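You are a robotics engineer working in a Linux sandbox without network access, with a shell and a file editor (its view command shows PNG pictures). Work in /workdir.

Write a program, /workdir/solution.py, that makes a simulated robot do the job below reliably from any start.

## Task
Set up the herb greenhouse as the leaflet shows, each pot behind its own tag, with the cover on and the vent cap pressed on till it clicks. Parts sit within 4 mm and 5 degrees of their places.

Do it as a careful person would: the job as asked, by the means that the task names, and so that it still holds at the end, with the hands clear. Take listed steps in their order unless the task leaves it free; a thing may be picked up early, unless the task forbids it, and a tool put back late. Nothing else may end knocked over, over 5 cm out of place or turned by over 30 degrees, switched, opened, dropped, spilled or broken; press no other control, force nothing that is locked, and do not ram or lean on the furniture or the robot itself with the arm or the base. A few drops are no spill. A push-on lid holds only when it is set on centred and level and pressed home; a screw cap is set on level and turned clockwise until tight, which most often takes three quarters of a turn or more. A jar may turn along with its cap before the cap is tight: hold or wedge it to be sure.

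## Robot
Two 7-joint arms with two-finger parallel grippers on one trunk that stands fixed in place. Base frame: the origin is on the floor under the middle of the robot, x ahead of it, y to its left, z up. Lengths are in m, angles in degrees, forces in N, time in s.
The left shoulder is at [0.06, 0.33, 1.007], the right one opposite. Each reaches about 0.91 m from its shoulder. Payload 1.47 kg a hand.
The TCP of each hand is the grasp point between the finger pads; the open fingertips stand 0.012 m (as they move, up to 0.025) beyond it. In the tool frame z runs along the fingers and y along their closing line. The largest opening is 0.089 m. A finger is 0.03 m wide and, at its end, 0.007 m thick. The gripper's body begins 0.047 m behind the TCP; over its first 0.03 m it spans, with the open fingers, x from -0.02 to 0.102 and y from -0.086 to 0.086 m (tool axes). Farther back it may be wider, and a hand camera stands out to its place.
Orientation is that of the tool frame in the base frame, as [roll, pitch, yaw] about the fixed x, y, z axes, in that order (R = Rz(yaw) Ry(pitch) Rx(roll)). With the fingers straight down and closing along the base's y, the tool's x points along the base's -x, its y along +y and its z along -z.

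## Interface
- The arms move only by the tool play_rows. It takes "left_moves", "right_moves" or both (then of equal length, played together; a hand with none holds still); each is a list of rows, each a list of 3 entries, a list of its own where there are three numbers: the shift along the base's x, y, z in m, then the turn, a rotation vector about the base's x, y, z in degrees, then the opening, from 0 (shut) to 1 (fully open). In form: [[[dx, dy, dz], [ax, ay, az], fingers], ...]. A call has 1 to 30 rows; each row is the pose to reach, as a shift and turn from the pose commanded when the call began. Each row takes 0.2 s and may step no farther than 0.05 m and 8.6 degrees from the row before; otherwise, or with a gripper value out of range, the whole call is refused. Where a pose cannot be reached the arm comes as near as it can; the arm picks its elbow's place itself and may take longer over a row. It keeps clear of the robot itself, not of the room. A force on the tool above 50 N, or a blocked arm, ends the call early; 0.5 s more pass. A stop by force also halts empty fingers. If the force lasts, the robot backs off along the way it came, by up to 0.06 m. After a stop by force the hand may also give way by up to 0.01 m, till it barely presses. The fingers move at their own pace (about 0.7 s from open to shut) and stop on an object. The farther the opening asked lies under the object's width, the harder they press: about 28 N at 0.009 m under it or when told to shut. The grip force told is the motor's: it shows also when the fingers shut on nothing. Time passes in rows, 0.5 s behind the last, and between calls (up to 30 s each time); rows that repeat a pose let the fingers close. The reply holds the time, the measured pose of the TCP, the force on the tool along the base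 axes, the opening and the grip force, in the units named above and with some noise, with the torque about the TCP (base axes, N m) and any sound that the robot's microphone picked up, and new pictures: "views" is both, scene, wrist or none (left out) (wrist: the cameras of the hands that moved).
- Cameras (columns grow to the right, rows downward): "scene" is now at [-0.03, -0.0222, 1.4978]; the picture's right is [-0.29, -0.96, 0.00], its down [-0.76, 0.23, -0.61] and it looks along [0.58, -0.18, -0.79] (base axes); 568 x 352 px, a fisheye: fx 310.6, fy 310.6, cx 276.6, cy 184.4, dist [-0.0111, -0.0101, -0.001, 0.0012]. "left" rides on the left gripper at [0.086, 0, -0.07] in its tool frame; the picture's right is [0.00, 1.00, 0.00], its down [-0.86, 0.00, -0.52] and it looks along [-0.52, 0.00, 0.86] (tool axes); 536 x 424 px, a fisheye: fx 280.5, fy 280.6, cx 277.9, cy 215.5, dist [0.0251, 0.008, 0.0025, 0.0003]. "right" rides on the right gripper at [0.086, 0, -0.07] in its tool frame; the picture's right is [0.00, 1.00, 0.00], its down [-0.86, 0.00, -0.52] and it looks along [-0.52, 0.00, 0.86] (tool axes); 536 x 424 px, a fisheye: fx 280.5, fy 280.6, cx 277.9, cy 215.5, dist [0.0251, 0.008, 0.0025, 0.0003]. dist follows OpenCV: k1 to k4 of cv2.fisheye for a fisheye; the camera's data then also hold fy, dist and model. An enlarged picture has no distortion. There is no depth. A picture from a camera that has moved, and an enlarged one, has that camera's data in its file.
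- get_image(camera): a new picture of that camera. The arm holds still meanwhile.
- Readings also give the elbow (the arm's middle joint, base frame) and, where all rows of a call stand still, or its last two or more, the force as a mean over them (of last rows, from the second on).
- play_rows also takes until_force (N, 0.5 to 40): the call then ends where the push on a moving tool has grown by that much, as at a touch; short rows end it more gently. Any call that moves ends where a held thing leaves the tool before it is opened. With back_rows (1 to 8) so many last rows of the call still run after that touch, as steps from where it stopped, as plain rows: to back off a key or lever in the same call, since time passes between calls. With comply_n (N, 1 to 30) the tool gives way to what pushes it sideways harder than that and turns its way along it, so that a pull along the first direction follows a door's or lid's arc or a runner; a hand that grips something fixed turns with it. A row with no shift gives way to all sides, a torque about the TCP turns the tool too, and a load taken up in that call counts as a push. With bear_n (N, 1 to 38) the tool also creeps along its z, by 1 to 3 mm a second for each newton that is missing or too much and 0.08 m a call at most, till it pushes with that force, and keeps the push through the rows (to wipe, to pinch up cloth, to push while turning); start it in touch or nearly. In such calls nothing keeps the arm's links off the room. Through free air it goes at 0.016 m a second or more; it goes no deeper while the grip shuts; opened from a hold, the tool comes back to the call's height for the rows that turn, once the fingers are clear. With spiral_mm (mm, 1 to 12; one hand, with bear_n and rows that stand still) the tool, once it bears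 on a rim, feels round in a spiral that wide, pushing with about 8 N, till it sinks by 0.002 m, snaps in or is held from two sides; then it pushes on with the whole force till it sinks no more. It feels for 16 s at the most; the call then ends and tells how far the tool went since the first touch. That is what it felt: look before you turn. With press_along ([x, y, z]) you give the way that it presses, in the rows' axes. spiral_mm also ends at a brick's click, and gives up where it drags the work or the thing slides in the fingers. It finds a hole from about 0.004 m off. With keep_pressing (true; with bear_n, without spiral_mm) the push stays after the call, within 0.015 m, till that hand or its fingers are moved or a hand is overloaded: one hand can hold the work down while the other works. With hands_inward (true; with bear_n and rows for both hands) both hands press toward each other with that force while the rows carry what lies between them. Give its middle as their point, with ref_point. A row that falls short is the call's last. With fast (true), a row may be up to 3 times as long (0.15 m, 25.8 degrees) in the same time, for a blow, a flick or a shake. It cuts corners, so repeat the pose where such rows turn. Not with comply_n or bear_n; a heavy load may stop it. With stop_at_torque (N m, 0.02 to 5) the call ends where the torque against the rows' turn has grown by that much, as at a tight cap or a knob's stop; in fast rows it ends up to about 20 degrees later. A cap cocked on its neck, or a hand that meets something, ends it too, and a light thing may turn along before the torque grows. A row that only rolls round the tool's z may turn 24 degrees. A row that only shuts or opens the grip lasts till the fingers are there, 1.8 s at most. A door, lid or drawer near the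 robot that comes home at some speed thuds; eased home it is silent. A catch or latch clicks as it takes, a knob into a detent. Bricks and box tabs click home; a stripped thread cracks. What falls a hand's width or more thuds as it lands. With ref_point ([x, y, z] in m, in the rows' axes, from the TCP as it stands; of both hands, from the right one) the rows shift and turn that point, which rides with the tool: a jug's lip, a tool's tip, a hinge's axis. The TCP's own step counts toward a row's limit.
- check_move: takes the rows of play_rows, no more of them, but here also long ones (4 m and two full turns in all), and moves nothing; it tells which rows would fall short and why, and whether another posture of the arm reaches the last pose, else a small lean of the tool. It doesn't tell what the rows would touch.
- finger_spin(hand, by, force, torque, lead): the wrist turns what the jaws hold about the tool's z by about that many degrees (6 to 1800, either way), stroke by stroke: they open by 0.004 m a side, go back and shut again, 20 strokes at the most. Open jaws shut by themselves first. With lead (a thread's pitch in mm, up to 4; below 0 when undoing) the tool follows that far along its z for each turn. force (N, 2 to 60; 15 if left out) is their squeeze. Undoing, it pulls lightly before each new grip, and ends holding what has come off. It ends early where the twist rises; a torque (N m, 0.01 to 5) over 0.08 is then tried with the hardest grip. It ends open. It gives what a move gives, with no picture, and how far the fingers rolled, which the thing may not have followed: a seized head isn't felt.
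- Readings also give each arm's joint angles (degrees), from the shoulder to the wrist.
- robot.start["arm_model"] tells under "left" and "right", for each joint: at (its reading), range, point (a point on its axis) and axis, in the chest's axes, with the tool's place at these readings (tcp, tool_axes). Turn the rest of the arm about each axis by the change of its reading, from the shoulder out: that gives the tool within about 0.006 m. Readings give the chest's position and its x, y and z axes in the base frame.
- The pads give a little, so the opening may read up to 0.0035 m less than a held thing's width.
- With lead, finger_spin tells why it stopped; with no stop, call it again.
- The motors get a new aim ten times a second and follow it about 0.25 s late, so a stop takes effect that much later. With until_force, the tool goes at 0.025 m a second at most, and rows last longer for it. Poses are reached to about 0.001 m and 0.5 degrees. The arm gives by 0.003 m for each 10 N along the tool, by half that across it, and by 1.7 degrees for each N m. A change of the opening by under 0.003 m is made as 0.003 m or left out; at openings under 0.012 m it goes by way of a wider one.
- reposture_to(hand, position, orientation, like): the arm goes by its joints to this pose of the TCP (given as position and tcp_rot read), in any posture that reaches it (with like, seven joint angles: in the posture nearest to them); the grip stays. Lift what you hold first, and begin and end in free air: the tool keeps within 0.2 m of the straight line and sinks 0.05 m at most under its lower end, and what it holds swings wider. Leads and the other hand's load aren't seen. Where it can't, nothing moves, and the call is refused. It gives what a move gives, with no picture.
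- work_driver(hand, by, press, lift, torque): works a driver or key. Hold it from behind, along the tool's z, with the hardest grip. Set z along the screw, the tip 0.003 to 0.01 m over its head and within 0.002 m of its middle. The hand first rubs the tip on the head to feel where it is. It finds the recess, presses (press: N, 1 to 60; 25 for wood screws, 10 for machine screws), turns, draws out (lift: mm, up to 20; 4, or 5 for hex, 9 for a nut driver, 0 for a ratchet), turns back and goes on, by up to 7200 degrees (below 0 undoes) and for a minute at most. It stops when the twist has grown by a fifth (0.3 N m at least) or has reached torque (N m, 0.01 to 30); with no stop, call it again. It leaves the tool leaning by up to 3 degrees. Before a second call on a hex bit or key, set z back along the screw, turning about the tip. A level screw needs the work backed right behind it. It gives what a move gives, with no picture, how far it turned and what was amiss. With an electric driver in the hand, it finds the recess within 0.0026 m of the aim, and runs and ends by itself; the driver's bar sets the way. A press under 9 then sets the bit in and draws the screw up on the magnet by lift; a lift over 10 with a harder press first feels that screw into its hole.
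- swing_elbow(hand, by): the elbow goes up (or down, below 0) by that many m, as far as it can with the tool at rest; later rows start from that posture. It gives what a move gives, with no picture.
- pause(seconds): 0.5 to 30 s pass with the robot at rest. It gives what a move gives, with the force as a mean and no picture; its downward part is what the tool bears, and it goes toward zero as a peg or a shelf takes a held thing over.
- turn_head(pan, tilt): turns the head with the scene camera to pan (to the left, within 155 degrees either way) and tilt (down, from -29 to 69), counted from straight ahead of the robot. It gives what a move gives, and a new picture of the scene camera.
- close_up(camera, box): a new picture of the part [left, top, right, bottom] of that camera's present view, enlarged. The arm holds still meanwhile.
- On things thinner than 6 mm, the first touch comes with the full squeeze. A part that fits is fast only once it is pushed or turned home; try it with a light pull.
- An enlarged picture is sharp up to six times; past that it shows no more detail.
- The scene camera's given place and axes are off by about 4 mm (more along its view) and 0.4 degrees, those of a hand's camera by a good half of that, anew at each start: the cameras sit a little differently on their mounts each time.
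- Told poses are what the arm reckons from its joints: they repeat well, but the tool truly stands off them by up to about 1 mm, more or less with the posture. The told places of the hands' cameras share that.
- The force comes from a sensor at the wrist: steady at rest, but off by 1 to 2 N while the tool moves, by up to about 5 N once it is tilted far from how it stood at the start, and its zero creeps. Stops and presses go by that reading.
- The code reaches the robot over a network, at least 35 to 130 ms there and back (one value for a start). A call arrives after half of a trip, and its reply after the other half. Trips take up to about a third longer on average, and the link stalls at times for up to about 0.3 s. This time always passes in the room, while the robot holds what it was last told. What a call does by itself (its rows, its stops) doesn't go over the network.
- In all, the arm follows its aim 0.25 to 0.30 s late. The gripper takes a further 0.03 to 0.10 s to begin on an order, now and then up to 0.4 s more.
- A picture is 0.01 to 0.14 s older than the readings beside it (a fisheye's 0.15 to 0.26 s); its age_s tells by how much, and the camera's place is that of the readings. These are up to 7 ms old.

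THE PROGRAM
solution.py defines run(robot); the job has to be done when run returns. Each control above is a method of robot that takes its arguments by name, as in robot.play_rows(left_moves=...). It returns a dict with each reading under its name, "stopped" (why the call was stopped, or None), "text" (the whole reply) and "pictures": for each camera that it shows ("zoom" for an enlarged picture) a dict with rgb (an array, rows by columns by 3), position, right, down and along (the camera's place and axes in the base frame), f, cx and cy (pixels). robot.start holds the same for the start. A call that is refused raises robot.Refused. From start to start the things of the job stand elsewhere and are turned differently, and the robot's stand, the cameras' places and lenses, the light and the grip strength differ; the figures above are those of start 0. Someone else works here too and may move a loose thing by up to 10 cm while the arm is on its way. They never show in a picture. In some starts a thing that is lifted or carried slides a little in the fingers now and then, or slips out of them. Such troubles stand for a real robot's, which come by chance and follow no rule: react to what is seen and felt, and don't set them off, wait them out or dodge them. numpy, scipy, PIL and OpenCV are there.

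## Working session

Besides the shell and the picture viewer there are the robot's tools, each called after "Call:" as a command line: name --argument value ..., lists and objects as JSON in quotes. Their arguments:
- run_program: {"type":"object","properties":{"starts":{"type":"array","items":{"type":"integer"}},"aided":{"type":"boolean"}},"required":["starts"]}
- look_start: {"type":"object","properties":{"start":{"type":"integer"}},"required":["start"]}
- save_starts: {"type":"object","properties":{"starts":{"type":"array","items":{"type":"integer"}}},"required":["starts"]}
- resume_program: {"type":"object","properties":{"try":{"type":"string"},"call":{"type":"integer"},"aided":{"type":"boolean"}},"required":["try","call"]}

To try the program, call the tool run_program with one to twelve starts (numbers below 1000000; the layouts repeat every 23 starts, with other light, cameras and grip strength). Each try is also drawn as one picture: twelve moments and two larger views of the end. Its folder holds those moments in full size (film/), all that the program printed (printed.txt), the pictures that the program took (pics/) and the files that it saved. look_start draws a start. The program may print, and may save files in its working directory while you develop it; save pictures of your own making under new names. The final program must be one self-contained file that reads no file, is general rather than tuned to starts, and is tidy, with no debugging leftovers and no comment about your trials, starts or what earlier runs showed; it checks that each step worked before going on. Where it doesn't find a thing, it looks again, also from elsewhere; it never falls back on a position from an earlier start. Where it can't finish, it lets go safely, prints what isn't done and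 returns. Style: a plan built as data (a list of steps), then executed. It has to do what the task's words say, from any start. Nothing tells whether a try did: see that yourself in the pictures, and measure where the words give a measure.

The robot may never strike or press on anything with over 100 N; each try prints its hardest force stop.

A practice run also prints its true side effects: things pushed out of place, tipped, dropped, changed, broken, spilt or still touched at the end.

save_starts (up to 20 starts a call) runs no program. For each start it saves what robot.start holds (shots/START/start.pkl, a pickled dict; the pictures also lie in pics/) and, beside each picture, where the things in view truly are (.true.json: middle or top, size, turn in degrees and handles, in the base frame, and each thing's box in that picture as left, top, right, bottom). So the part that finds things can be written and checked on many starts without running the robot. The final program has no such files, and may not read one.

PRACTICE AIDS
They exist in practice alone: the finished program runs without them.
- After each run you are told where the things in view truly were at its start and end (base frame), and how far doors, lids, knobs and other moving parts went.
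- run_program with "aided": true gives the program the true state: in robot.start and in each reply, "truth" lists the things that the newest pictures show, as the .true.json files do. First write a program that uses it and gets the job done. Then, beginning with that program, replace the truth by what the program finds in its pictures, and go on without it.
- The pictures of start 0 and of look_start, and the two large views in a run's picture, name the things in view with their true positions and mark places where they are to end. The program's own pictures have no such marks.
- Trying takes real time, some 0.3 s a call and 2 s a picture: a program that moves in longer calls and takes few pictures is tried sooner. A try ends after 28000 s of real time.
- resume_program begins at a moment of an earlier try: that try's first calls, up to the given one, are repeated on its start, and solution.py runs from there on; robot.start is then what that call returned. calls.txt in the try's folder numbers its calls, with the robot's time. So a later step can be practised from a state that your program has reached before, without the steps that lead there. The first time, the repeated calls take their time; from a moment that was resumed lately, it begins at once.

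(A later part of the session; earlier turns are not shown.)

```bash
cd /workdir; cat src/e_fit.py src/f_parts.py
```

```text
# ---------------------------------------------------------------- fitting outlines to pictures

# A convex body, or with chain an open clockwise line, inside which the named field is higher.
Outline = namedtuple("Outline", "field points chain behind", defaults=(False, ()))
Fit = namedtuple("Fit", "pose support seen")


def trace(view, pose, outline, margin=2.5):
    """Points along the visible part of an outline, in the thing's frame, and their outward normals."""
    corners = outline.points
    if not outline.chain:
        order = view.hull(place(pose, corners))
        corners = corners[np.append(order, order[0])]
    run = np.append(0, np.cumsum(norm(np.diff(view.project(place(pose, corners)), axis=0), axis=1)))
    count = int(np.clip(run[-1] / 2.5, 4, 160))
    at = (np.arange(count) + 0.5) * run[-1] / count
    points, ahead = (np.stack([np.interp(s, run, c) for c in corners.T], 1) for s in (at, at + 0.05))
    world = place(pose, points)
    along = view.project(place(pose, ahead)) - view.project(world)
    normals = along[:, ::-1] * (1, -1) / np.maximum(norm(along, axis=1, keepdims=True), 1e-9)
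    seen = view.shows(world, margin)
    for body in outline.behind:
        seen &= ~view.covered(world, place(pose, body), margin)
    return points[seen], normals[seen], count


def find_edges(field, pixels, normals, reach):
    """Where the field falls most steeply along each normal: offsets in pixels, and the falls."""
    steps = np.arange(-np.ceil(reach) - 1.5, np.ceil(reach) + 1.6, 0.5)
    profiles = sample(field, pixels[:, None] + normals[:, None] * steps[:, None])
    falls, steps = profiles[:, :-4] - profiles[:, 4:], steps[2:-2]
    peaks = (falls[:, 1:-1] >= falls[:, :-2]) & (falls[:, 1:-1] >= falls[:, 2:])
    liking = falls[:, 1:-1] * peaks * (1 - 0.5 * (steps[1:-1] / steps[-1]) ** 2)
    best, rows = liking.argmax(1) + 1, np.arange(len(pixels))
    before, fall, after = (falls[rows, best + k] for k in (-1, 0, 1))
    fine = np.clip(0.5 * (before - after) / np.minimum(before - 2 * fall + after, -1e-9), -1, 1)
    return steps[best] + 0.5 * fine, np.where(liking.max(1) > 0, fall, 0.0)


def fit(views, pose, outlines, spread, reaches, pivot=(0, 0, 0)):
    """Moves a thing's pose till its outlines lie on the pictures' edges.

    spread tells how far each of the six coordinates may be off; reaches are the search distances of
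    the passes. support is the share of the visible outline that found an edge, seen the visible share.
    """
    units = np.diag(np.asarray(spread, float))[np.flatnonzero(spread)]
    state = np.zeros(len(units))
    for reach in reaches:
        now = nudged(pose, state @ units, pivot)
        probes = [nudged(pose, state @ units + 0.01 * unit, pivot) for unit in units]
        tables = []
        for view in views:
            window = max(1.5, reach / view.pixel_size(place(now, pivot)))
            for outline in outlines:
                points, normals, count = trace(view, now, outline)
                if len(points):
                    pixels = view.project(place(now, points))
                    slopes = [((view.project(place(p, points)) - pixels) * normals).sum(1) / 0.01 for p in probes]
                    tables.append(np.column_stack([*find_edges(view.field(outline.field), pixels, normals, window),
                                                   np.tile((window, 1 / count), (len(points), 1)), *slopes]))
        if not tables:
            return Fit(pose, 0.0, 0.0)
        table = np.vstack(tables)
        (offsets, falls, windows, shares), slopes = table[:, :4].T, table[:, 4:]
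        trust = np.clip((falls - 0.015) / 0.06, 0, 1)
        step = np.zeros(len(units))
        for tightness in (1, 1, 2, 2, 4, 4):
            misses = offsets - slopes @ step
            weights = trust / (1 + (misses / np.maximum(windows / tightness, 0.6)) ** 2) ** 2
            normal = slopes.T @ (slopes * weights[:, None]) + np.eye(len(units))
            step = np.linalg.solve(normal, slopes.T @ (weights * offsets) - state)
        state = state + step
    found = (trust > 0.3) & (np.abs(offsets - slopes @ step) < np.maximum(1.0, windows / 2))
    return Fit(nudged(pose, state @ units, pivot), np.average(found, weights=shares),
               shares.sum() / len(views) / len(outlines))


def painted(view, pose, outlines, colour):
    """The share of a thing's outline that has its colour just inside."""
    hits = [np.zeros(0)]
    for outline in outlines:
        points, normals, _ = trace(view, pose, outline)
        if outline.field == colour and len(points):
            inside = view.project(place(pose, points)) - normals * 0.0015 / view.pixel_size(pose[:3, 3])
            hits.append(has_tint(sample(view.rgb, inside), colour))
    return np.concatenate(hits).sum() / max(1, len(np.concatenate(hits)))


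def ripple(view, ring, count):
    """The wave of dark spots, count of them, round a ring of points: its strength and its phase."""
    values = sample(view.field("bright"), view.project(ring))
    return -np.fft.rfft(values)[count] / max(values.sum(), 1e-6)


def slope_map(image):
    return np.dstack(np.gradient(cv2.GaussianBlur(image, (0, 0), 1.2)))


def sweep(view, outlines, poses, radius, cell, count):
    """The poses that match the picture's edges best when slid level by up to radius, with their scores."""
    eye, middle = view.pose[:3, 3], poses[0][:3, 3]
    level = np.mean([place(poses[0], outline.points)[:, 2].mean() for outline in outlines])
    shadows = [[(eye + (p - eye) * (level - eye[2]) / (p[:, 2:] - eye[2]) - middle)[:, :2] / cell
                for p in (place(pose, outline.points) for outline in outlines)] for pose in poses]
    half, slide = int(max(np.abs(s).max() for group in shadows for s in group)) + 5, int(radius / cell)
    steps = np.arange(-half - slide, half + slide + 1) * cell
    grid = np.dstack(np.meshgrid(middle[0] + steps, middle[1] + steps) + (np.full((len(steps),) * 2, level),))
    pixels, seen = view.project(grid), view.shows(grid, 4.0)[..., None]
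    blur = max(0.3, 0.5 * cell / view.pixel_size(middle))
    slopes = {}
    for name in {outline.field for outline in outlines}:
        slope = slope_map(sample(cv2.GaussianBlur(view.field(name), (0, 0), blur), pixels))
        slopes[name] = (seen * slope / (norm(slope, axis=2, keepdims=True) + 0.015)).astype(np.float32)
    scores = []
    for group in shadows:
        score, weight = 0, 0
        for name, slope in slopes.items():
            mask = np.zeros((2 * half + 1,) * 2, np.float32)
            for outline, shadow in zip(outlines, group):
                if outline.field == name:
                    cv2.fillConvexPoly(mask, cv2.convexHull(np.int32(16 * (shadow + half))), 1.0, shift=4)
            pattern = slope_map(mask)
            score = score + cv2.matchTemplate(slope, pattern, cv2.TM_CCORR)
            weight += norm(pattern, axis=2).sum()
        scores.append(score / weight)
    best, which = np.max(scores, 0), np.argmax(scores, 0)
    rows, columns = np.nonzero(best >= cv2.dilate(best, np.ones((7, 7))))
    peaks = sorted(zip(best[rows, columns], rows, columns), reverse=True)[:count]
    return [(score, shifted(poses[which[r, c]], cell * np.array([c - slide, r - slide, 0]))) for score, r, c in peaks]


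# ---------------------------------------------------------------- the parts
# Each part's frame has z up and its origin in the middle of its underside (the deck's: of its top face).
# x runs from front to back when the part is in place; the long sides and the tags' faces run along y.

HERBS = {"basil": "red", "chives": "blue", "sage": "yellow"}
TABLE, BOARD, RAILS = 0.74, 0.010, 0.012
TROUGH_SIZE, TROUGH_WALL = (0.120, 0.280, 0.062), 0.0045
DECK_SIZE, DECK_SEAT = (0.106, 0.266, 0.003), 0.0537
BAYS, HOLE_X, HOLE_RADIUS = (0.078, 0.0, -0.078), 0.014, 0.0243
SLOT_X, SOCKET_TOP = -0.0362, 0.0125
POT_RADIUS, POT_HEIGHT, POT_COLLAR, POT_DEPTH, PLANT_TOP = 0.027, 0.054, 0.042, 0.040, 0.078
TAG_WIDTH, TAG_HEIGHT, TAG_NECK, STEM_WIDTH, TAG_THICKNESS = 0.0356, 0.050, 0.024, 0.0115, 0.003
COVER_SIZE, NECK_RADIUS, NECK_TOP = (0.105, 0.265, 0.077), 0.014, 0.097
CAP_RADIUS, CAP_HEIGHT, CAP_DEPTH = 0.0185, 0.014, 0.007
VENT_RING, VENT_RADIUS = 0.009, 0.002

ROUND, EITHER_WAY = range(0, 360, 15), (0, 180)
TO_AND_FRO = np.array([(x, 0, 0) for x in (0, 0, -1, 1, -2, 2, -3, 3)])
ALL_ROUND = np.array([(0, 0, 0)] * 2 + [way * axis for axis in (*np.eye(3), *2 * np.eye(3)[:2]) for way in (1, -1)])

# A way to lie: the poses over a table at z = 0, the outlines to search for, and those for a close look.
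# A part in a steady rest is level, on one of the supports that it may have at first.
Rest = namedtuple("Rest", "poses outlines close steady")
# solids: convex bodies. spins: the turns about z that leave it alike. cell: the step of a search.
# supports: the heights on which it may stand. stable: the pitches in which it can be laid down.
# held, seated: what shows of it in these states. holder: what stays behind when it is taken.
# vents: how many holes tell its top from an underside of the same shape. clear: one can see through it.
Shape = namedtuple("Shape", "solids colour spins cell supports stable rests held seated holder vents clear",
                   defaults=[(), 0, False])
# The jaws close on point along one of the axes, and reach past it by depth. pitches: the least, the best
# and the largest lean of the fingers against the part's z when it is set on its seat.
Hold = namedtuple("Hold", "point axes depth width opening release pitches")
# The part is looked at from standoff (nearer, higher) and at the heights over its seat, where mark shows
# the seat. At brink, just over its guide, it is lined up. It is lowered to sink, or up to drop higher where
# the hand needs room, and must come down to within slack. offsets: where to try (x, y, yaw).
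# Under the height entry it is in its guide already.
Setting = namedtuple("Setting", "standoff heights mark brink sink drop slack offsets entry", defaults=[0])


def laid(solids, level, yaw, pitch=0, roll=0):
    """The pose in which a part, so turned, has its middle over the origin and its lowest point on level."""
    rotation = Rotation.from_euler("ZXY", (yaw, roll, pitch), degrees=True).as_matrix()
    points = np.vstack(solids) @ rotation.T
    return pose_of((*-(points.min(0) + points.max(0))[:2] / 2, level - points[:, 2].min()), rotation)


def rests(solids, outlines, levels, yaws, leans=((0, 0),), close=None, steady=False):
    return [Rest([laid(solids, level, yaw, *lean) for yaw in yaws], outlines, close or outlines, steady)
            for level in levels for lean in leans]


def sides(turns):
    return [turn(side * UP)[:, 1] for side in turns]


def make_trough():
    x, y, z = np.multiply(TROUGH_SIZE, (0.5, 0.5, 1))
    walls = [box((s * x, s * (x - TROUGH_WALL)), (-y, y), (0, z)) for s in (1, -1)]
    walls += [box((-x, x), (s * y, s * (y - TROUGH_WALL)), (0, z)) for s in (1, -1)]
    outlines = [Outline("green", rounded(2 * x, 2 * y, 0.006, (0.002, z - 0.001)))]
    ways = rests(walls, outlines, [0], range(-90, 90, 5), steady=True)
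    return Part("trough", Shape(walls, None, EITHER_WAY, 0.004, [0], (), ways, (), outlines))


def make_deck(trough):
    raised = [box((-0.018, 0.018), (y - 0.002, y + 0.002), (0, 0.027)) for y in (-0.118, 0.118)]
    raised += [box((SLOT_X - 0.006, SLOT_X + 0.006), (y - 0.0125, y + 0.0125), (0, SOCKET_TOP)) for y in BAYS]
    plate = np.vstack([rectangle(*DECK_SIZE[:2], z) for z in (0.0, -DECK_SIZE[2])])
    solids = [plate] + raised
    holes = [Outline("not white", circle(HOLE_RADIUS, 0, HOLE_X, y), behind=raised) for y in BAYS]
    slots = [Outline("dark", rectangle(0.004, 0.013, SOCKET_TOP, SLOT_X, y)) for y in BAYS]
    outlines = holes + slots + [Outline("white", plate[:4], behind=raised)]
    ways = rests(solids, outlines, (BOARD + RAILS, BOARD / 2), range(0, 360, 5), steady=True)
    ways += rests(solids, outlines, (0.005, 0.045), range(0, 360, 6), [(0, 0), (25, 0), (-25, 0), (0, 15), (0, -15)])
    ways += rests(solids, outlines, [0.005], range(0, 360, 6), [(50, 0), (-50, 0)])
    shape = Shape(solids, None, [0], 0.003, (0, BOARD, BOARD + RAILS), (), ways, outlines, holes + slots)
    hold = Hold((SLOT_X, 0, 0.0067), sides(EITHER_WAY), 0.0057, 0.024, 0.040, 0.036, (8, 25, 45))
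    setting = Setting((0.04, 0.05), (0.025,), (), 0.015, -0.006, 0.001, 0.003, ALL_ROUND * (0.0007, 0.0006, 0.3))
    return Part("deck", shape, [hold], setting, trough, DECK_SEAT * UP)


def make_pot(herb, deck):
    colour = HERBS[herb]
    collar = cylinder(POT_RADIUS, POT_COLLAR, POT_HEIGHT)
    cone = np.vstack([circle(0.0235, POT_COLLAR), circle(0.017, 0.0)])
    body = np.vstack([collar, circle(0.017, 0.0)])
    soil = Outline("dark", circle(POT_RADIUS - 0.0025, POT_HEIGHT))
    standing, hanging = [soil, Outline(colour, body)], [soil, Outline(colour, collar)]
    lying = [Outline(colour, collar, behind=[cone]), Outline(colour, cone, behind=[collar])]
    ways = rests([body], standing, [BOARD / 2], [0], steady=True)
    ways += rests([body], hanging, [DECK_SEAT - POT_DEPTH], [0]) + rests([body], standing, [DECK_SEAT], [0])
    ways += rests([body], lying, (0.005, 0.03, 0.055), ROUND, [(77, 0)])
    ways += rests([body], standing, (0.005, 0.035), range(0, 360, 30), [(25, 0), (50, 0)])
    shape = Shape([body, cylinder(0.014, POT_HEIGHT, PLANT_TOP)], colour, ROUND, 0.002, (0, BOARD), (0, 77), ways,
                  standing, hanging)
    hold = Hold((0, 0, 0.048), sides(ROUND), 0.011, 2 * POT_RADIUS, 0.074, 0.061, (0, 25, 65))
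    setting = Setting((0.04, 0.09), (0.05,), [Outline("not white", circle(HOLE_RADIUS, POT_DEPTH))],
                      0.046, 0.001, 0.02, 0.008, ALL_ROUND * (0.002, 0.002, 0))
    return Part(herb + " pot", shape, [hold], setting, deck, (HOLE_X, 0, -POT_DEPTH))


def make_tag(herb, deck):
    colour, half, stem = HERBS[herb], TAG_WIDTH / 2, STEM_WIDTH / 2
    profiles = ([(half, TAG_NECK), (half, TAG_HEIGHT - 0.0033), (half - 0.001, TAG_HEIGHT - 0.001),
                 (half - 0.0033, TAG_HEIGHT)], [(0.003, 0.0), (stem, 0.005), (stem, TAG_NECK)])
    solids = [np.vstack([box((-TAG_THICKNESS / 2, TAG_THICKNESS / 2), (-y, y), (z,)) for y, z in profile])
              for profile in profiles]
    head, foot = (Outline(colour, body, behind=[other]) for body, other in (solids, solids[::-1]))
    ways = rests(solids, [head], [BOARD], range(-90, 90, 15), steady=True)
    ways += rests(solids, [head], [DECK_SEAT + SOCKET_TOP - TAG_NECK], range(-90, 90, 15))
    ways += rests(solids, [head, foot], (0.005, 0.03, 0.055), ROUND,
                  [(90, 0), (55, 0), (125, 0), (20, 0), (160, 0), (90, 40), (90, -40), (0, 90)])
    shape = Shape(solids, colour, EITHER_WAY, 0.002, [BOARD], [90], ways, [head, foot], [head],
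                  holder=[box((-0.008, 0.008), (-0.012, 0.012), (0, 0.026))])
    holds = [Hold((0, 0, 0.040), sides(EITHER_WAY), 0.013, TAG_WIDTH, 0.050, 0.044, (0, 22, 66)),
             Hold((0, 0, 0.012), sides(EITHER_WAY), 0.003, STEM_WIDTH, 0.024, 0.024, ()),
             Hold((0, 0, TAG_HEIGHT / 2), [UP, -UP], 0.003, TAG_HEIGHT, 0.062, 0.062, ())]
    setting = Setting((0.0, 0.07), (0.036, 0.028), [Outline("dark", rectangle(0.004, 0.013, TAG_NECK))],
                      0.026, -0.003, 0.009, 0.003, 0.0005 * TO_AND_FRO, 0.019)
    return Part(herb + " tag", shape, holds, setting, deck, (SLOT_X, 0, SOCKET_TOP - TAG_NECK))


def make_cover(trough):
    """The clear walls look grey; through the roof, their lower edge frames a lighter patch."""
    length, width = COVER_SIZE[0] - 0.004, COVER_SIZE[1] - 0.004
    solids = [np.vstack([rectangle(*COVER_SIZE[:2], z) for z in (0, COVER_SIZE[2])]),
              cylinder(NECK_RADIUS, COVER_SIZE[2], NECK_TOP)]
    vent = Outline("dark", circle(0.011, NECK_TOP))
    walls = [Outline("grey", rounded(length, width, 0.003, (0.0, COVER_SIZE[2] - 0.001))), vent]
    ways = rests(solids, walls, [BOARD / 2], range(-90, 90, 5), close=[vent], steady=True)
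    ways += rests(solids, walls, (0.005, 0.06), range(0, 360, 6), [(0, 0), (20, 0), (0, 12)], close=[vent])
    shape = Shape(solids, None, EITHER_WAY, 0.003, (0, BOARD), (), ways,
                  [Outline("light", rectangle(length, width, 0.0015)), vent], [vent], clear=True)
    hold = Hold((0, 0, COVER_SIZE[2] + 0.010), sides(ROUND), 0.007, 2 * NECK_RADIUS, 0.05, 0.05, (8, 26, 45))
    setting = Setting((0.0, 0.065), (0.06,), (), 0.013, -0.006, 0.001, 0.0028, ALL_ROUND * (0.001, 0.001, 0.4))
    return Part("cover", shape, [hold], setting, trough, DECK_SEAT * UP)


def make_cap(cover):
    solids = [cylinder(CAP_RADIUS, 0, CAP_HEIGHT)]
    top = [Outline("green", circle(CAP_RADIUS - 0.0002, CAP_HEIGHT - 0.001))]
    whole = [Outline("green", cylinder(CAP_RADIUS - 0.0002, 0.0005, CAP_HEIGHT - 0.001))]
    levels = (0.005, 0.03, DECK_SEAT + COVER_SIZE[2])
    ways = rests(solids, top, [BOARD / 2], [0], steady=True)
    ways += rests(solids, whole, levels, [0]) + rests(solids, whole, levels, ROUND, [(30, 0), (90, 0)])
    shape = Shape(solids, "green", ROUND, 0.002, (0, BOARD), (0, 90), ways, whole, top, vents=8)
    hold = Hold((0, 0, 0.007), sides(ROUND), 0.0055, 2 * CAP_RADIUS, 0.06, 0.05, (0, 20, 65))
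    setting = Setting((0.04, 0.017), (0.013,), [Outline("dark", circle(0.011, CAP_DEPTH))],
                      0.010, -0.003, 0.001, 0.003, ALL_ROUND * (0.001, 0.001, 0))
    return Part("cap", shape, [hold], setting, cover, (NECK_TOP - CAP_DEPTH) * UP)


class Part:
    def __init__(self, name, shape, holds=(), setting=None, base=None, seat=(0, 0, 0)):
        self.name, self.shape, self.holds, self.setting = name, shape, holds, setting
        self.base, self.seat = base, pose_of(seat)
        self.skin = skin(shape.solids, 0.03 * norm(np.ptp(np.vstack(shape.solids), axis=0)))
        self.centre = (self.skin.min(0) + self.skin.max(0)) / 2
        self.radius = norm(self.skin - self.centre, axis=1).max()
        self.pose = self.first_pose = None
        self.rest, self.views = None, []
        self.placed, self.upset, self.height_known = base is None, False, False

    def solids(self):
        return [place(self.pose, body) for body in self.shape.solids]

    def middle(self):
        return place(self.pose, self.centre)

    def spread(self, shift, tilt, yaw):
        """How far off each coordinate of its pose may be; an upright round part has no yaw to find."""
        yaw = yaw if tilt or self.shape.spins is not ROUND else 0
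        return [shift, shift, 0 if self.height_known else shift, tilt, tilt, yaw]

    def flipped(self, pose):
        return pose @ nudged(np.eye(4), np.array([0, 0, 0, 180, 0, 0]), self.centre)

    def alike(self, pose, flips=False):
        """Of the poses in which it would look the same, the one nearest to the last."""
        poses = [one @ upright((0, 0, 0), spin) for one in (pose, self.flipped(pose))[:1 + flips]
                 for spin in self.shape.spins]
        return min(poses, key=lambda one: norm((one - self.pose)[:3, :3]))

    def seat_pose(self):
        return self.base.pose @ self.seat

    def height(self):
        """How high it is over its seat."""
        return (self.pose - self.seat_pose())[2, 3]

    def vent_holes(self, view, pose):
        """How strongly its ring of vent holes shows in a view, and their outlines."""
        count = self.shape.vents
        wave = ripple(view, place(pose, circle(VENT_RING, CAP_HEIGHT, count=64)), count)
        middles = circle(VENT_RING, 0, count=count) @ turn(np.angle(wave, deg=True) / count * UP)
        return abs(wave), [Outline("dark", circle(VENT_RADIUS, CAP_HEIGHT, x, y, 12)) for x, y, _ in middles]


def make_parts():
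    """All parts by name. The bay of each pot and tag is filled in from the leaflet."""
    trough = make_trough()
    deck, cover = make_deck(trough), make_cover(trough)
    herbs = [make(herb, deck) for make in (make_pot, make_tag) for herb in HERBS]
    return {part.name: part for part in (trough, deck, *herbs, cover, make_cap(cover))}


def paper_corners(view):
    """The corners of the largest sheet of paper in a view, the lower ones first and the left of each pair first."""
    rgb = cv2.GaussianBlur(view.rgb, (0, 0), 1.0)
    paper = has_tint(rgb, "pale") & (rgb.min(-1) > 0.6 * np.percentile(rgb.min(-1), 95))
    patches = cv2.findContours(cv2.erode(np.uint8(paper), np.ones((5, 5))), cv2.RETR_EXTERNAL, cv2.CHAIN_APPROX_NONE)[0]
    if not patches:
        raise Trouble("the leaflet is nowhere to be seen")
    border = max(patches, key=cv2.contourArea)[:, 0]
    return border[(border @ [(-1, 1, -1, 1), (1, 1, -1, -1)]).argmax(0)]


def leaning_sheet(view, corners, table):
    """Level strips that follow a sheet which stands on the table."""
    eye = view.pose[:3, 3]
    rays = np.column_stack([(corners - view.middle) / view.focal, np.ones(4)]) @ view.pose[:3, :3].T
    foot = eye + rays[:2] * (table - eye[2]) / rays[:2, 2:]
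    top = eye + rays[2:] * (np.linalg.pinv(rays[2:].T * (1, -1)) @ (foot[0] - foot[1]))[:, None]
    edges = np.linspace(foot, top, 12)
    return [np.vstack(pair) for pair in zip(edges, edges[1:])]


def herbs_on_leaflet(view, corners):
    """The herbs from left to right as the leaflet's largest drawing of the pots has them."""
    rgb = cv2.GaussianBlur(view.rgb, (0, 0), 1.0)
    sheet = cv2.fillConvexPoly(np.zeros(rgb.shape[:2], np.float32), cv2.convexHull(corners), 1.0)
    width = int(np.ptp(corners[:, 0])) + 1
    masks = [cv2.GaussianBlur(sheet * has_tint(rgb, colour), (0, 0), width / 100) for colour in HERBS.values()]
    group = cv2.minMaxLoc(np.prod([cv2.GaussianBlur(mask, (0, 0), width / 25) for mask in masks], axis=0))[3]
    near = cv2.circle(np.zeros_like(sheet), group, width // 10, 1.0, cv2.FILLED)
    spots = {herb: cv2.minMaxLoc(near * (1.5 * mask - 0.5 * sum(masks)))[3] for herb, mask in zip(HERBS, masks)}
    herbs = sorted(spots, key=spots.get)
    steps = np.diff([spots[herb] for herb in herbs], axis=0) / width
    if (steps[:, 0] < 0.02).any() or (np.abs(steps) > 0.09).any():
        raise Trouble("the leaflet can't be made out")
    return herbs
```

```bash
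cd /workdir; sed -n 1,350p src/h_job.py
```

```text
# ---------------------------------------------------------------- finding the parts

Find = namedtuple("Find", "score pose rest")
POOR_FIT, GOOD_FIT, SURE_FIT = 0.4, 0.55, 0.85
COARSE, FINE = (0.006, 0.003, 0.0015), (0.004, 0.002, 0.001, 0.0005)
SEARCH_PASSES = ((3, 2, 1, 0.8), (1.2, 1, 0.8))
HEAD_POSES = ((0, 44), (12, 50), (-12, 38))
SURVEY_AT, SURVEY_RADIUS = [np.array((0.69, y, TABLE)) for y in (0.15, -0.15, 0.45, -0.45)], 0.22
HOVER_TILTS, HOVER_SHIFTS = range(15, 55, 5), (0, 0.07, -0.07)
CARRY_GAP, CARRY_MARGIN = 0.02, 0.014


def merit(found, enough=0.6):
    return found.support * min(1.0, found.seen / enough)


def best_of(finds):
    return max(finds, key=lambda find: find.score, default=Find(0.0, None, None))


def around(pose, outlines, margin):
    """The corners of a box round the outlines of a part."""
    points = place(pose, np.vstack([outline.points for outline in outlines]))
    return box(*zip(points.min(0) - margin, points.max(0) + margin))


class Workbench:
    """What is known of the parts, and the means to look for them."""

    def __init__(self, robot):
        self.robot = robot
        self.arms = [Arm(robot, "left"), Arm(robot, "right")]
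        self.worker = None
        self.parts = make_parts()
        self.trough = self.parts["trough"]
        self.table = TABLE
        self.fixtures = {}
        self.head_turns = 0

    def others(self, part):
        return [other for other in self.parts.values() if other is not part and other.pose is not None]

    def obstacles(self, part):
        """All that is known to stand on the table, but for one part."""
        groups = [other.solids() for other in self.others(part)] + list(self.fixtures.values())
        return [body for group in groups for body in group]

    def retire(self, arm):
        """Takes an empty hand to its place at the side, and the arm into its usual posture."""
        if arm is self.worker:
            with suppress(Trouble):
                self.travel(arm, arm.home)
        arm.go_home()

    def use(self, arm):
        """Parks the other arm, or both."""
        for idle in self.arms:
            if idle is not arm and norm(between(idle.aim, idle.home)[:3]) > 0.01:
                self.retire(idle)
        self.worker = arm

    def travel(self, arm, goal, descend=True):
        """Takes the hand and its load straight up, across with a gap over all that is in the way, and down."""
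        body = hand_points(max(arm.width, arm.opening))
        if arm.load:
            body = np.vstack([body, place(arm.held, arm.load.skin)])
        start, end = arm.posture(arm.aim), arm.posture(goal)
        count = int(max(norm((end - start)[:3]) / 0.01, norm((end - start)[3:]) / 4)) + 2
        line = np.array([pose_of(at[:3], lean(*at[3:])) for at in np.linspace(start, end, count)])
        relief = Relief(self.obstacles(arm.load), self.table + BOARD, CARRY_MARGIN)
        lifts = np.maximum(0, CARRY_GAP - relief.gap(place(line, body)))
        ramps = 0.015 * np.maximum(0, np.abs(np.arange(count) - np.arange(count)[:, None]) - 1)
        path = [shifted(pose, lift * UP) for pose, lift in zip(line, (lifts - ramps).max(1))]
        arm.move(*path, goal if descend else path[-1], step=0.03 if arm.load else 0.04, settle=3)

    def hover(self, part, point, distance, earlier=()):
        """Brings a hand's camera over a point, where it has a clear view that differs from the earlier ones."""
        relief = Relief(self.obstacles(part), self.table)
        ring, steps = point + circle(0.5 * part.radius, 0, count=12), np.linspace(0.05, 0.6, 20)[:, None, None]
        choices = []
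        for arm, tilt, shift in product(self.arms, HOVER_TILTS, HOVER_SHIFTS):
            axes = lean(heading(point - arm.shoulder), tilt)
            pose = pose_of(point - axes @ (distance * arm.mount[:3, 2] + arm.mount[:3, 3] + (0, shift, 0)), axes)
            eye = place(pose, arm.mount[:3, 3])
            hidden = np.mean(relief.gap(np.swapaxes(ring + steps * (eye - ring), 0, 1)) < 0)
            sameness = sum(max(0, 1 - norm((eye - view.pose[:3, 3])[:2]) / 0.14) for view in earlier)
            cost = arm.strain(pose) + 1.5 * (arm is not self.worker) + 2 * hidden + sameness + 3 * abs(shift)
            choices.append((cost, arm, pose))
        _, arm, pose = min(choices, key=lambda choice: choice[0])
        self.use(arm)
        if arm.contorted():
            self.retire(arm)
        arm.opening = FULL_OPENING
        self.travel(arm, pose, descend=False)
        if arm.mount_support < 0.9:
            arm.calibrate(arm.look())
        return arm

    def masked(self, view, part):
        """A view without the other parts of the same colour."""
        colour = part.shape.colour
        return view.past(body for other in self.others(part) if colour and other.shape.colour == colour
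                         for body in other.solids())

    def judge(self, views, part, pose, rest, reaches):
        """Fits a part that is taken to lie in a certain way."""
        found = fit(views, pose, rest.outlines, part.spread(0.005, 0 if rest.steady else 8, 5), reaches, part.centre)
        score, colour = merit(found), part.shape.colour
        if colour:
            score *= min(1.0, 0.4 + 1.5 * max(painted(view, found.pose, rest.outlines, colour) for view in views))
        return Find(score, found.pose, rest)

    def search(self, view, part, middle, radius):
        """The likenesses of a part within radius of middle; in any pose if it may have been upset."""
        view, cell = self.masked(view, part), part.shape.cell
        origin, finds = pose_of((*middle[:2], self.table)), []
        for steady in (True, False) if part.upset else (True,):
            peaks = [Find(score, pose, rest) for rest in part.shape.rests if rest.steady == steady
                     for score, pose in sweep(view, rest.outlines, origin @ np.array(rest.poses), radius, cell, 4)]
            for peak in sorted(peaks, key=lambda find: -find.score)[:4 if steady else 8]:
                find = best_of(self.judge([view], part, peak.pose, peak.rest, cell * np.array(reaches))
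                               for reaches in SEARCH_PASSES)
                finds.append(find._replace(pose=self.levelled(view, part, find, peak.pose[2, 3])))
        return sorted(finds, key=lambda find: -find.score)

    def levelled(self, view, part, find, level):
        """One view tells distance poorly: slides a find along the line of sight to where it can rest."""
        if view.from_afar:
            return view.slid(find.pose, level)
        lowest = part.skin[:, 2].min()
        for support in part.shape.supports if find.rest.steady else ():
            if -0.0075 < find.pose[2, 3] + lowest - self.table - support < 0.0025:
                return view.slid(find.pose, self.table + support - lowest)
        return find.pose

    def look_round(self):
        """The head camera's view with the arms out of the way, from a new head pose each time."""
        self.use(None)
        pan, tilt = HEAD_POSES[self.head_turns % len(HEAD_POSES)]
        self.head_turns += 1
        return View(self.robot.turn_head(pan=pan, tilt=tilt)["pictures"]["scene"])

    def survey(self, *parts):
        """Finds parts roughly, anywhere on the table, with the head's camera."""
        wide, square = self.look_round(), rectangle(2 * SURVEY_RADIUS, 2 * SURVEY_RADIUS, 0.03)
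        views = [View(close_up(self.robot, "scene", wide, square + middle)) for middle in SURVEY_AT]
        for part in parts:
            find = best_of(find for view, middle in zip(views, SURVEY_AT)
                           for find in self.search(view, part, middle, SURVEY_RADIUS))
            if find.score > POOR_FIT:
                self.note(part, find.pose)

    def note(self, part, pose):
        """Takes down where a part is; all that sits in the trough goes with it."""
        if part is self.trough:
            pose = upright(pose[:3, 3], nearest(yaw_of(pose), 0, 180))
            self.table = pose[2, 3]
        if part.placed and part.pose is not None:
            for other in self.others(part):
                if other.placed:
                    other.pose = pose @ inv(part.pose) @ other.pose
        if not part.placed and not part.upset:
            part.first_pose = pose
            self.fixtures[part.name] = [place(pose, body) for body in part.shape.holder]
        part.pose = pose

    def look_closer(self, part, guess, wide):
        """Fits a part to enlarged views from two sides."""
        middle, views = place(guess.pose, part.centre), []
        for _ in range(2):
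            arm = self.hover(part, middle, 0.19 + 0.45 * part.radius, views or [wide])
            views.append(self.masked(arm.look(middle + box(*[(-part.radius - 0.01, part.radius + 0.01)] * 3)), part))
        finds = [guess] + [find for view in views for find in self.search(view, part, middle, 0.025)[:4]]
        finds = [self.judge(views, part, find.pose, find.rest, reaches)
                 for find in finds for reaches in ((0.008,) + COARSE + (0.001,), (0.002, 0.001, 0.001))]
        return best_of(find._replace(score=find.score + 0.04 * find.rest.steady) for find in finds), views

    def right_way_up(self, views, part, pose):
        """Tells a part's top from its underside by whether its ring of vent holes shows."""
        if not (part.shape.vents and part.upset):
            return pose
        slants = sorted(((unit((view.pose - pose)[:3, 3]) @ pose[:3, 2], view) for view in views),
                        key=lambda pair: -abs(pair[0]))
        faces = [(pose if slant > 0 else part.flipped(pose), view) for slant, view in slants if abs(slant) > 0.4]
        for face, view in faces:
            if part.vent_holes(view, face)[0] > 0.035:
                return face
        return part.flipped(faces[0][0]) if faces else part.alike(pose, flips=True)

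    def places_to_look(self, part):
        """Where it was; where the head's camera sees it; then all along the table. With each, how far to stand off."""
        for anew in (False, True):
            if anew:
                self.survey(part)
            yield from ((part.middle(), farther) for farther in (1.0, 1.4, 1.4))
        yield from ((point, 1.7) for point in SURVEY_AT)

    def find(self, part):
        """Finds a part exactly, with a hand's camera."""
        wides = []
        for point, farther in self.places_to_look(part):
            wides.append(self.hover(part, point, farther * (0.2 + 0.45 * part.radius), wides).look())
            find, views = best_of(self.search(wides[-1], part, point, 0.12 * farther)), wides[-1:]
            if find.score > POOR_FIT and (part.upset or find.score < GOOD_FIT):
                find, views = self.look_closer(part, find, wides[-1])
            if find.score > GOOD_FIT:
                self.note(part, part.alike(self.right_way_up(views, part, find.pose)))
                part.rest, part.views, part.height_known = find.rest, views, part is self.trough
                return
            part.upset = part is not self.trough
        raise Trouble(f"the {part.name} is nowhere to be seen")


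# ---------------------------------------------------------------- choosing grips

# The hand meets the part with a lean (azimuth, tilt, roll, share off the pads' middle) and brings it to target.
# Its purpose is "seat", "aside" (to a free place) or "shove" (with one finger, off what it lies against).
Move = namedtuple("Move", "cost purpose arm hold lean target", defaults=[None] * 5)
NO_MOVE = Move(np.inf)
TILTS = range(-35, 65, 5)
EASY, AWKWARD, HOPELESS = 1.8, 2.8, 6.0
SHOVE = 0.03


class Picks(namedtuple("Picks", "leans tools costs")):
    """Ways for the hand to meet a part."""

    def only(self, which):
        return Picks(*(column[which] for column in self))


def cheapest(moves):
    return min(moves, key=lambda move: move.cost, default=NO_MOVE)


def shove_inset(hold):
    """How far the open hand stands off centre when one finger is over the part's edge."""
    return (hold.opening - 0.65 * hold.width) / 2


class Chooser:
    """Weighs the ways to take a part and to set it down, among the things that stand on the table."""

    def __init__(self, bench, part, failures=()):
        self.bench, self.part, self.failures = bench, part, failures
        self.near, self.wide = (Relief(bench.obstacles(part), bench.table, margin) for margin in (0, 0.006))
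        self.firsts = [other.first_pose[:3, 3] for other in bench.parts.values() if other.first_pose is not None]
        self.front = min(first[0] for first in self.firsts)

    def tool(self, pose, hold, angles):
        """The tool's pose for a grip, as deep as what lies under the part allows."""
        point = place(pose, hold.point)
        floor = max(self.near.under(point), place(pose, self.part.skin)[:, 2].min())
        return pinch(point, hold.width, np.clip(point[2] - floor - 0.001, 0.001, hold.depth), *angles)

    def crowding(self, tools, widths, allowed):
        """The cost of a hand's being near things, where it may stay higher by allowed."""
        points = place(tools, hand_points(*widths))
        lift, wide_lift = (np.maximum(0, -relief.gap(points)) for relief in (self.near, self.wide))
        beyond = np.maximum(0, lift - allowed)
        return (np.minimum(lift, allowed) / 0.012 + np.minimum(beyond / 0.001, 2 + beyond / 0.005)
                + 0.4 * np.minimum(1, (wide_lift - lift) / 0.01))

    def reachable(self, arm, pose, hold):
        """The leans with which an arm can reach for the part in a pose."""
        axes = [axis for axis in np.array(hold.axes) @ pose[:3, :3].T if abs(axis[2]) < 0.65]
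        leans = np.array([(heading(axis) - 90, tilt, np.degrees(np.arcsin(axis[2])), off) for axis in axes
                          for tilt in TILTS for off in ((0, 0.3, -0.3) if self.part.upset else (0,))]).reshape(-1, 4)
        tools = np.array([self.tool(pose, hold, angles) for angles in leans]).reshape(-1, 4, 4)
        costs = arm.effort(tools) + np.abs(leans[:, 3]) + (leans[:, 2] / 50) ** 2
        costs += 0.4 * (self.bench.worker not in (None, arm))
        feasible = costs < HOPELESS / 2
        for failed in self.failures[-3:]:
            likeness = np.maximum(0, 1 - norm(tools[:, :3, :3] - failed[:3, :3], axis=(1, 2)) / 0.7)
            costs += 1.2 * likeness * (apart(failed, pose) < 0.07)
        return Picks(leans, tools, costs).only(feasible)

    def picks(self, arm, pose, hold):
        picks = self.reachable(arm, pose, hold)
        spare = 1.0 * (hold is not self.part.holds[0])
        return picks._replace(costs=picks.costs + self.crowding(picks.tools, (hold.opening, hold.width), 0.001) + spare)

    def carry(self, purpose, arm, pose, hold, picks, target):
        """The cheapest of the picks for bringing the part from pose to target, in any spin that fits."""
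        targets = np.array([target @ upright((0, 0, 0), spin) for spin in self.part.shape.spins])
        ends = targets[:, None] @ inv(pose) @ picks.tools
        swing = np.abs(ends[..., :3, :3] - picks.tools[:, :3, :3]).sum((-1, -2))
        costs = picks.costs + arm.effort(ends) + 0.03 * swing + 4 * ends[..., 2, 1] ** 2
        spins, rows = np.unravel_index(np.argsort(costs, axis=None)[:400], costs.shape)
        allowed = self.part.setting.drop if purpose == "seat" else 0.004
        costs = costs[spins, rows] + self.crowding(ends[spins, rows], (hold.release, hold.width), allowed)
        return cheapest(Move(cost, purpose, arm, hold, picks.leans[row], targets[spin])
                        for cost, spin, row in zip(costs, spins, rows))

    def to_seat(self, pose):
        part, hold = self.part, self.part.holds[0]
        least, best, most = hold.pitches
        moves = []
        for arm in self.bench.arms:
            leans, tools, costs = self.picks(arm, pose, hold)
            up = pose[:3, 2] @ tools[:, :3, :3]
            pitch = np.degrees(np.arctan2(up[:, 0], -up[:, 2]))
            costs = costs + 0.8 * (1 - 1 / (1 + ((pitch - best) / 18) ** 2))
            picks = Picks(leans, tools, costs).only((pitch > least - 1) & (pitch < most + 1))
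            moves.append(self.carry("seat", arm, pose, hold, picks, part.seat_pose()))
        return cheapest(moves)

    def free_poses(self, pitches):
        """Poses on free parts of the table: in front of the trough, and where parts stood at first."""
        part, bench = self.part, self.bench
        if not part.shape.stable:
            return [part.first_pose]
        spots = [(self.front, bench.trough.pose[1, 3] + y, bench.table) for y in (0, 0.07, -0.07)]
        spots += [(x, y, bench.table + BOARD) for x, y, _ in self.firsts]
        poses = [pose_of(spot) @ laid(part.shape.solids, 0, yaw, pitch) for spot in spots for pitch in pitches
                 for yaw in (range(0, 360, 30) if pitch % 180 else [0])]
        swollen = part.centre + 1.3 * (part.skin - part.centre)
        return [pose for pose in poses if self.wide.gap(place(pose, swollen)) > -0.012]

    def to_better_place(self):
        """The move to a free place that is cheapest together with the move from there to the seat."""
        part, best = self.part, NO_MOVE
        ways = [(arm, hold, self.picks(arm, part.pose, hold)) for arm in self.bench.arms for hold in part.holds]
        ways = [(arm, hold, picks.only(np.argsort(picks.costs)[:150])) for arm, hold, picks in ways]
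        moves = [cheapest(self.carry("aside", arm, part.pose, hold, picks, target) for arm, hold, picks in ways)
                 for target in self.free_poses(part.shape.stable)]
        for move in sorted(moves, key=lambda move: move.cost)[:40]:
            if move.cost < min(best.cost, HOPELESS):
                best = cheapest([best, move._replace(cost=move.cost + self.to_seat(move.target).cost)])
        return best

    def shove(self):
        """The best way to push the part to where it has more room, and not toward the table's edge."""
        part, hold = self.part, self.part.holds[0]
        body, hand, moves = place(part.pose, part.skin), hand_points(hold.opening), []
        roomy = Relief(self.bench.obstacles(part), self.bench.table, 0.02)
        for arm in self.bench.arms:
            for (angles, tool, cost), side in product(zip(*self.reachable(arm, part.pose, hold)), (1, -1)):
                way = side * unit(tool[:3, 1] * (1, 1, 0))
                path = place(tool, hand) + way * (shove_inset(hold) + np.linspace(0, SHOVE, 4))[:, None, None]
                lift = max(0, -self.near.gap(path).min()) / np.ptp(body[:, 2])
                end = body + SHOVE * way
                cost += 3 * max(0, lift - 0.2) + 10 * max(0, lift - 0.5) + (angles[2] / 15) ** 2
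                cost += 4 * np.mean(roomy.under(end) > end[:, 2] + 0.003) + 2 * (self.near.gap(end) < -0.004)
                cost += 3 * (way[0] < -0.2 and end[:, 0].mean() < self.front - 0.01)
                moves.append(Move(AWKWARD + cost, "shove", arm, hold, angles, shifted(part.pose, SHOVE * way)))
        return cheapest(moves)
```

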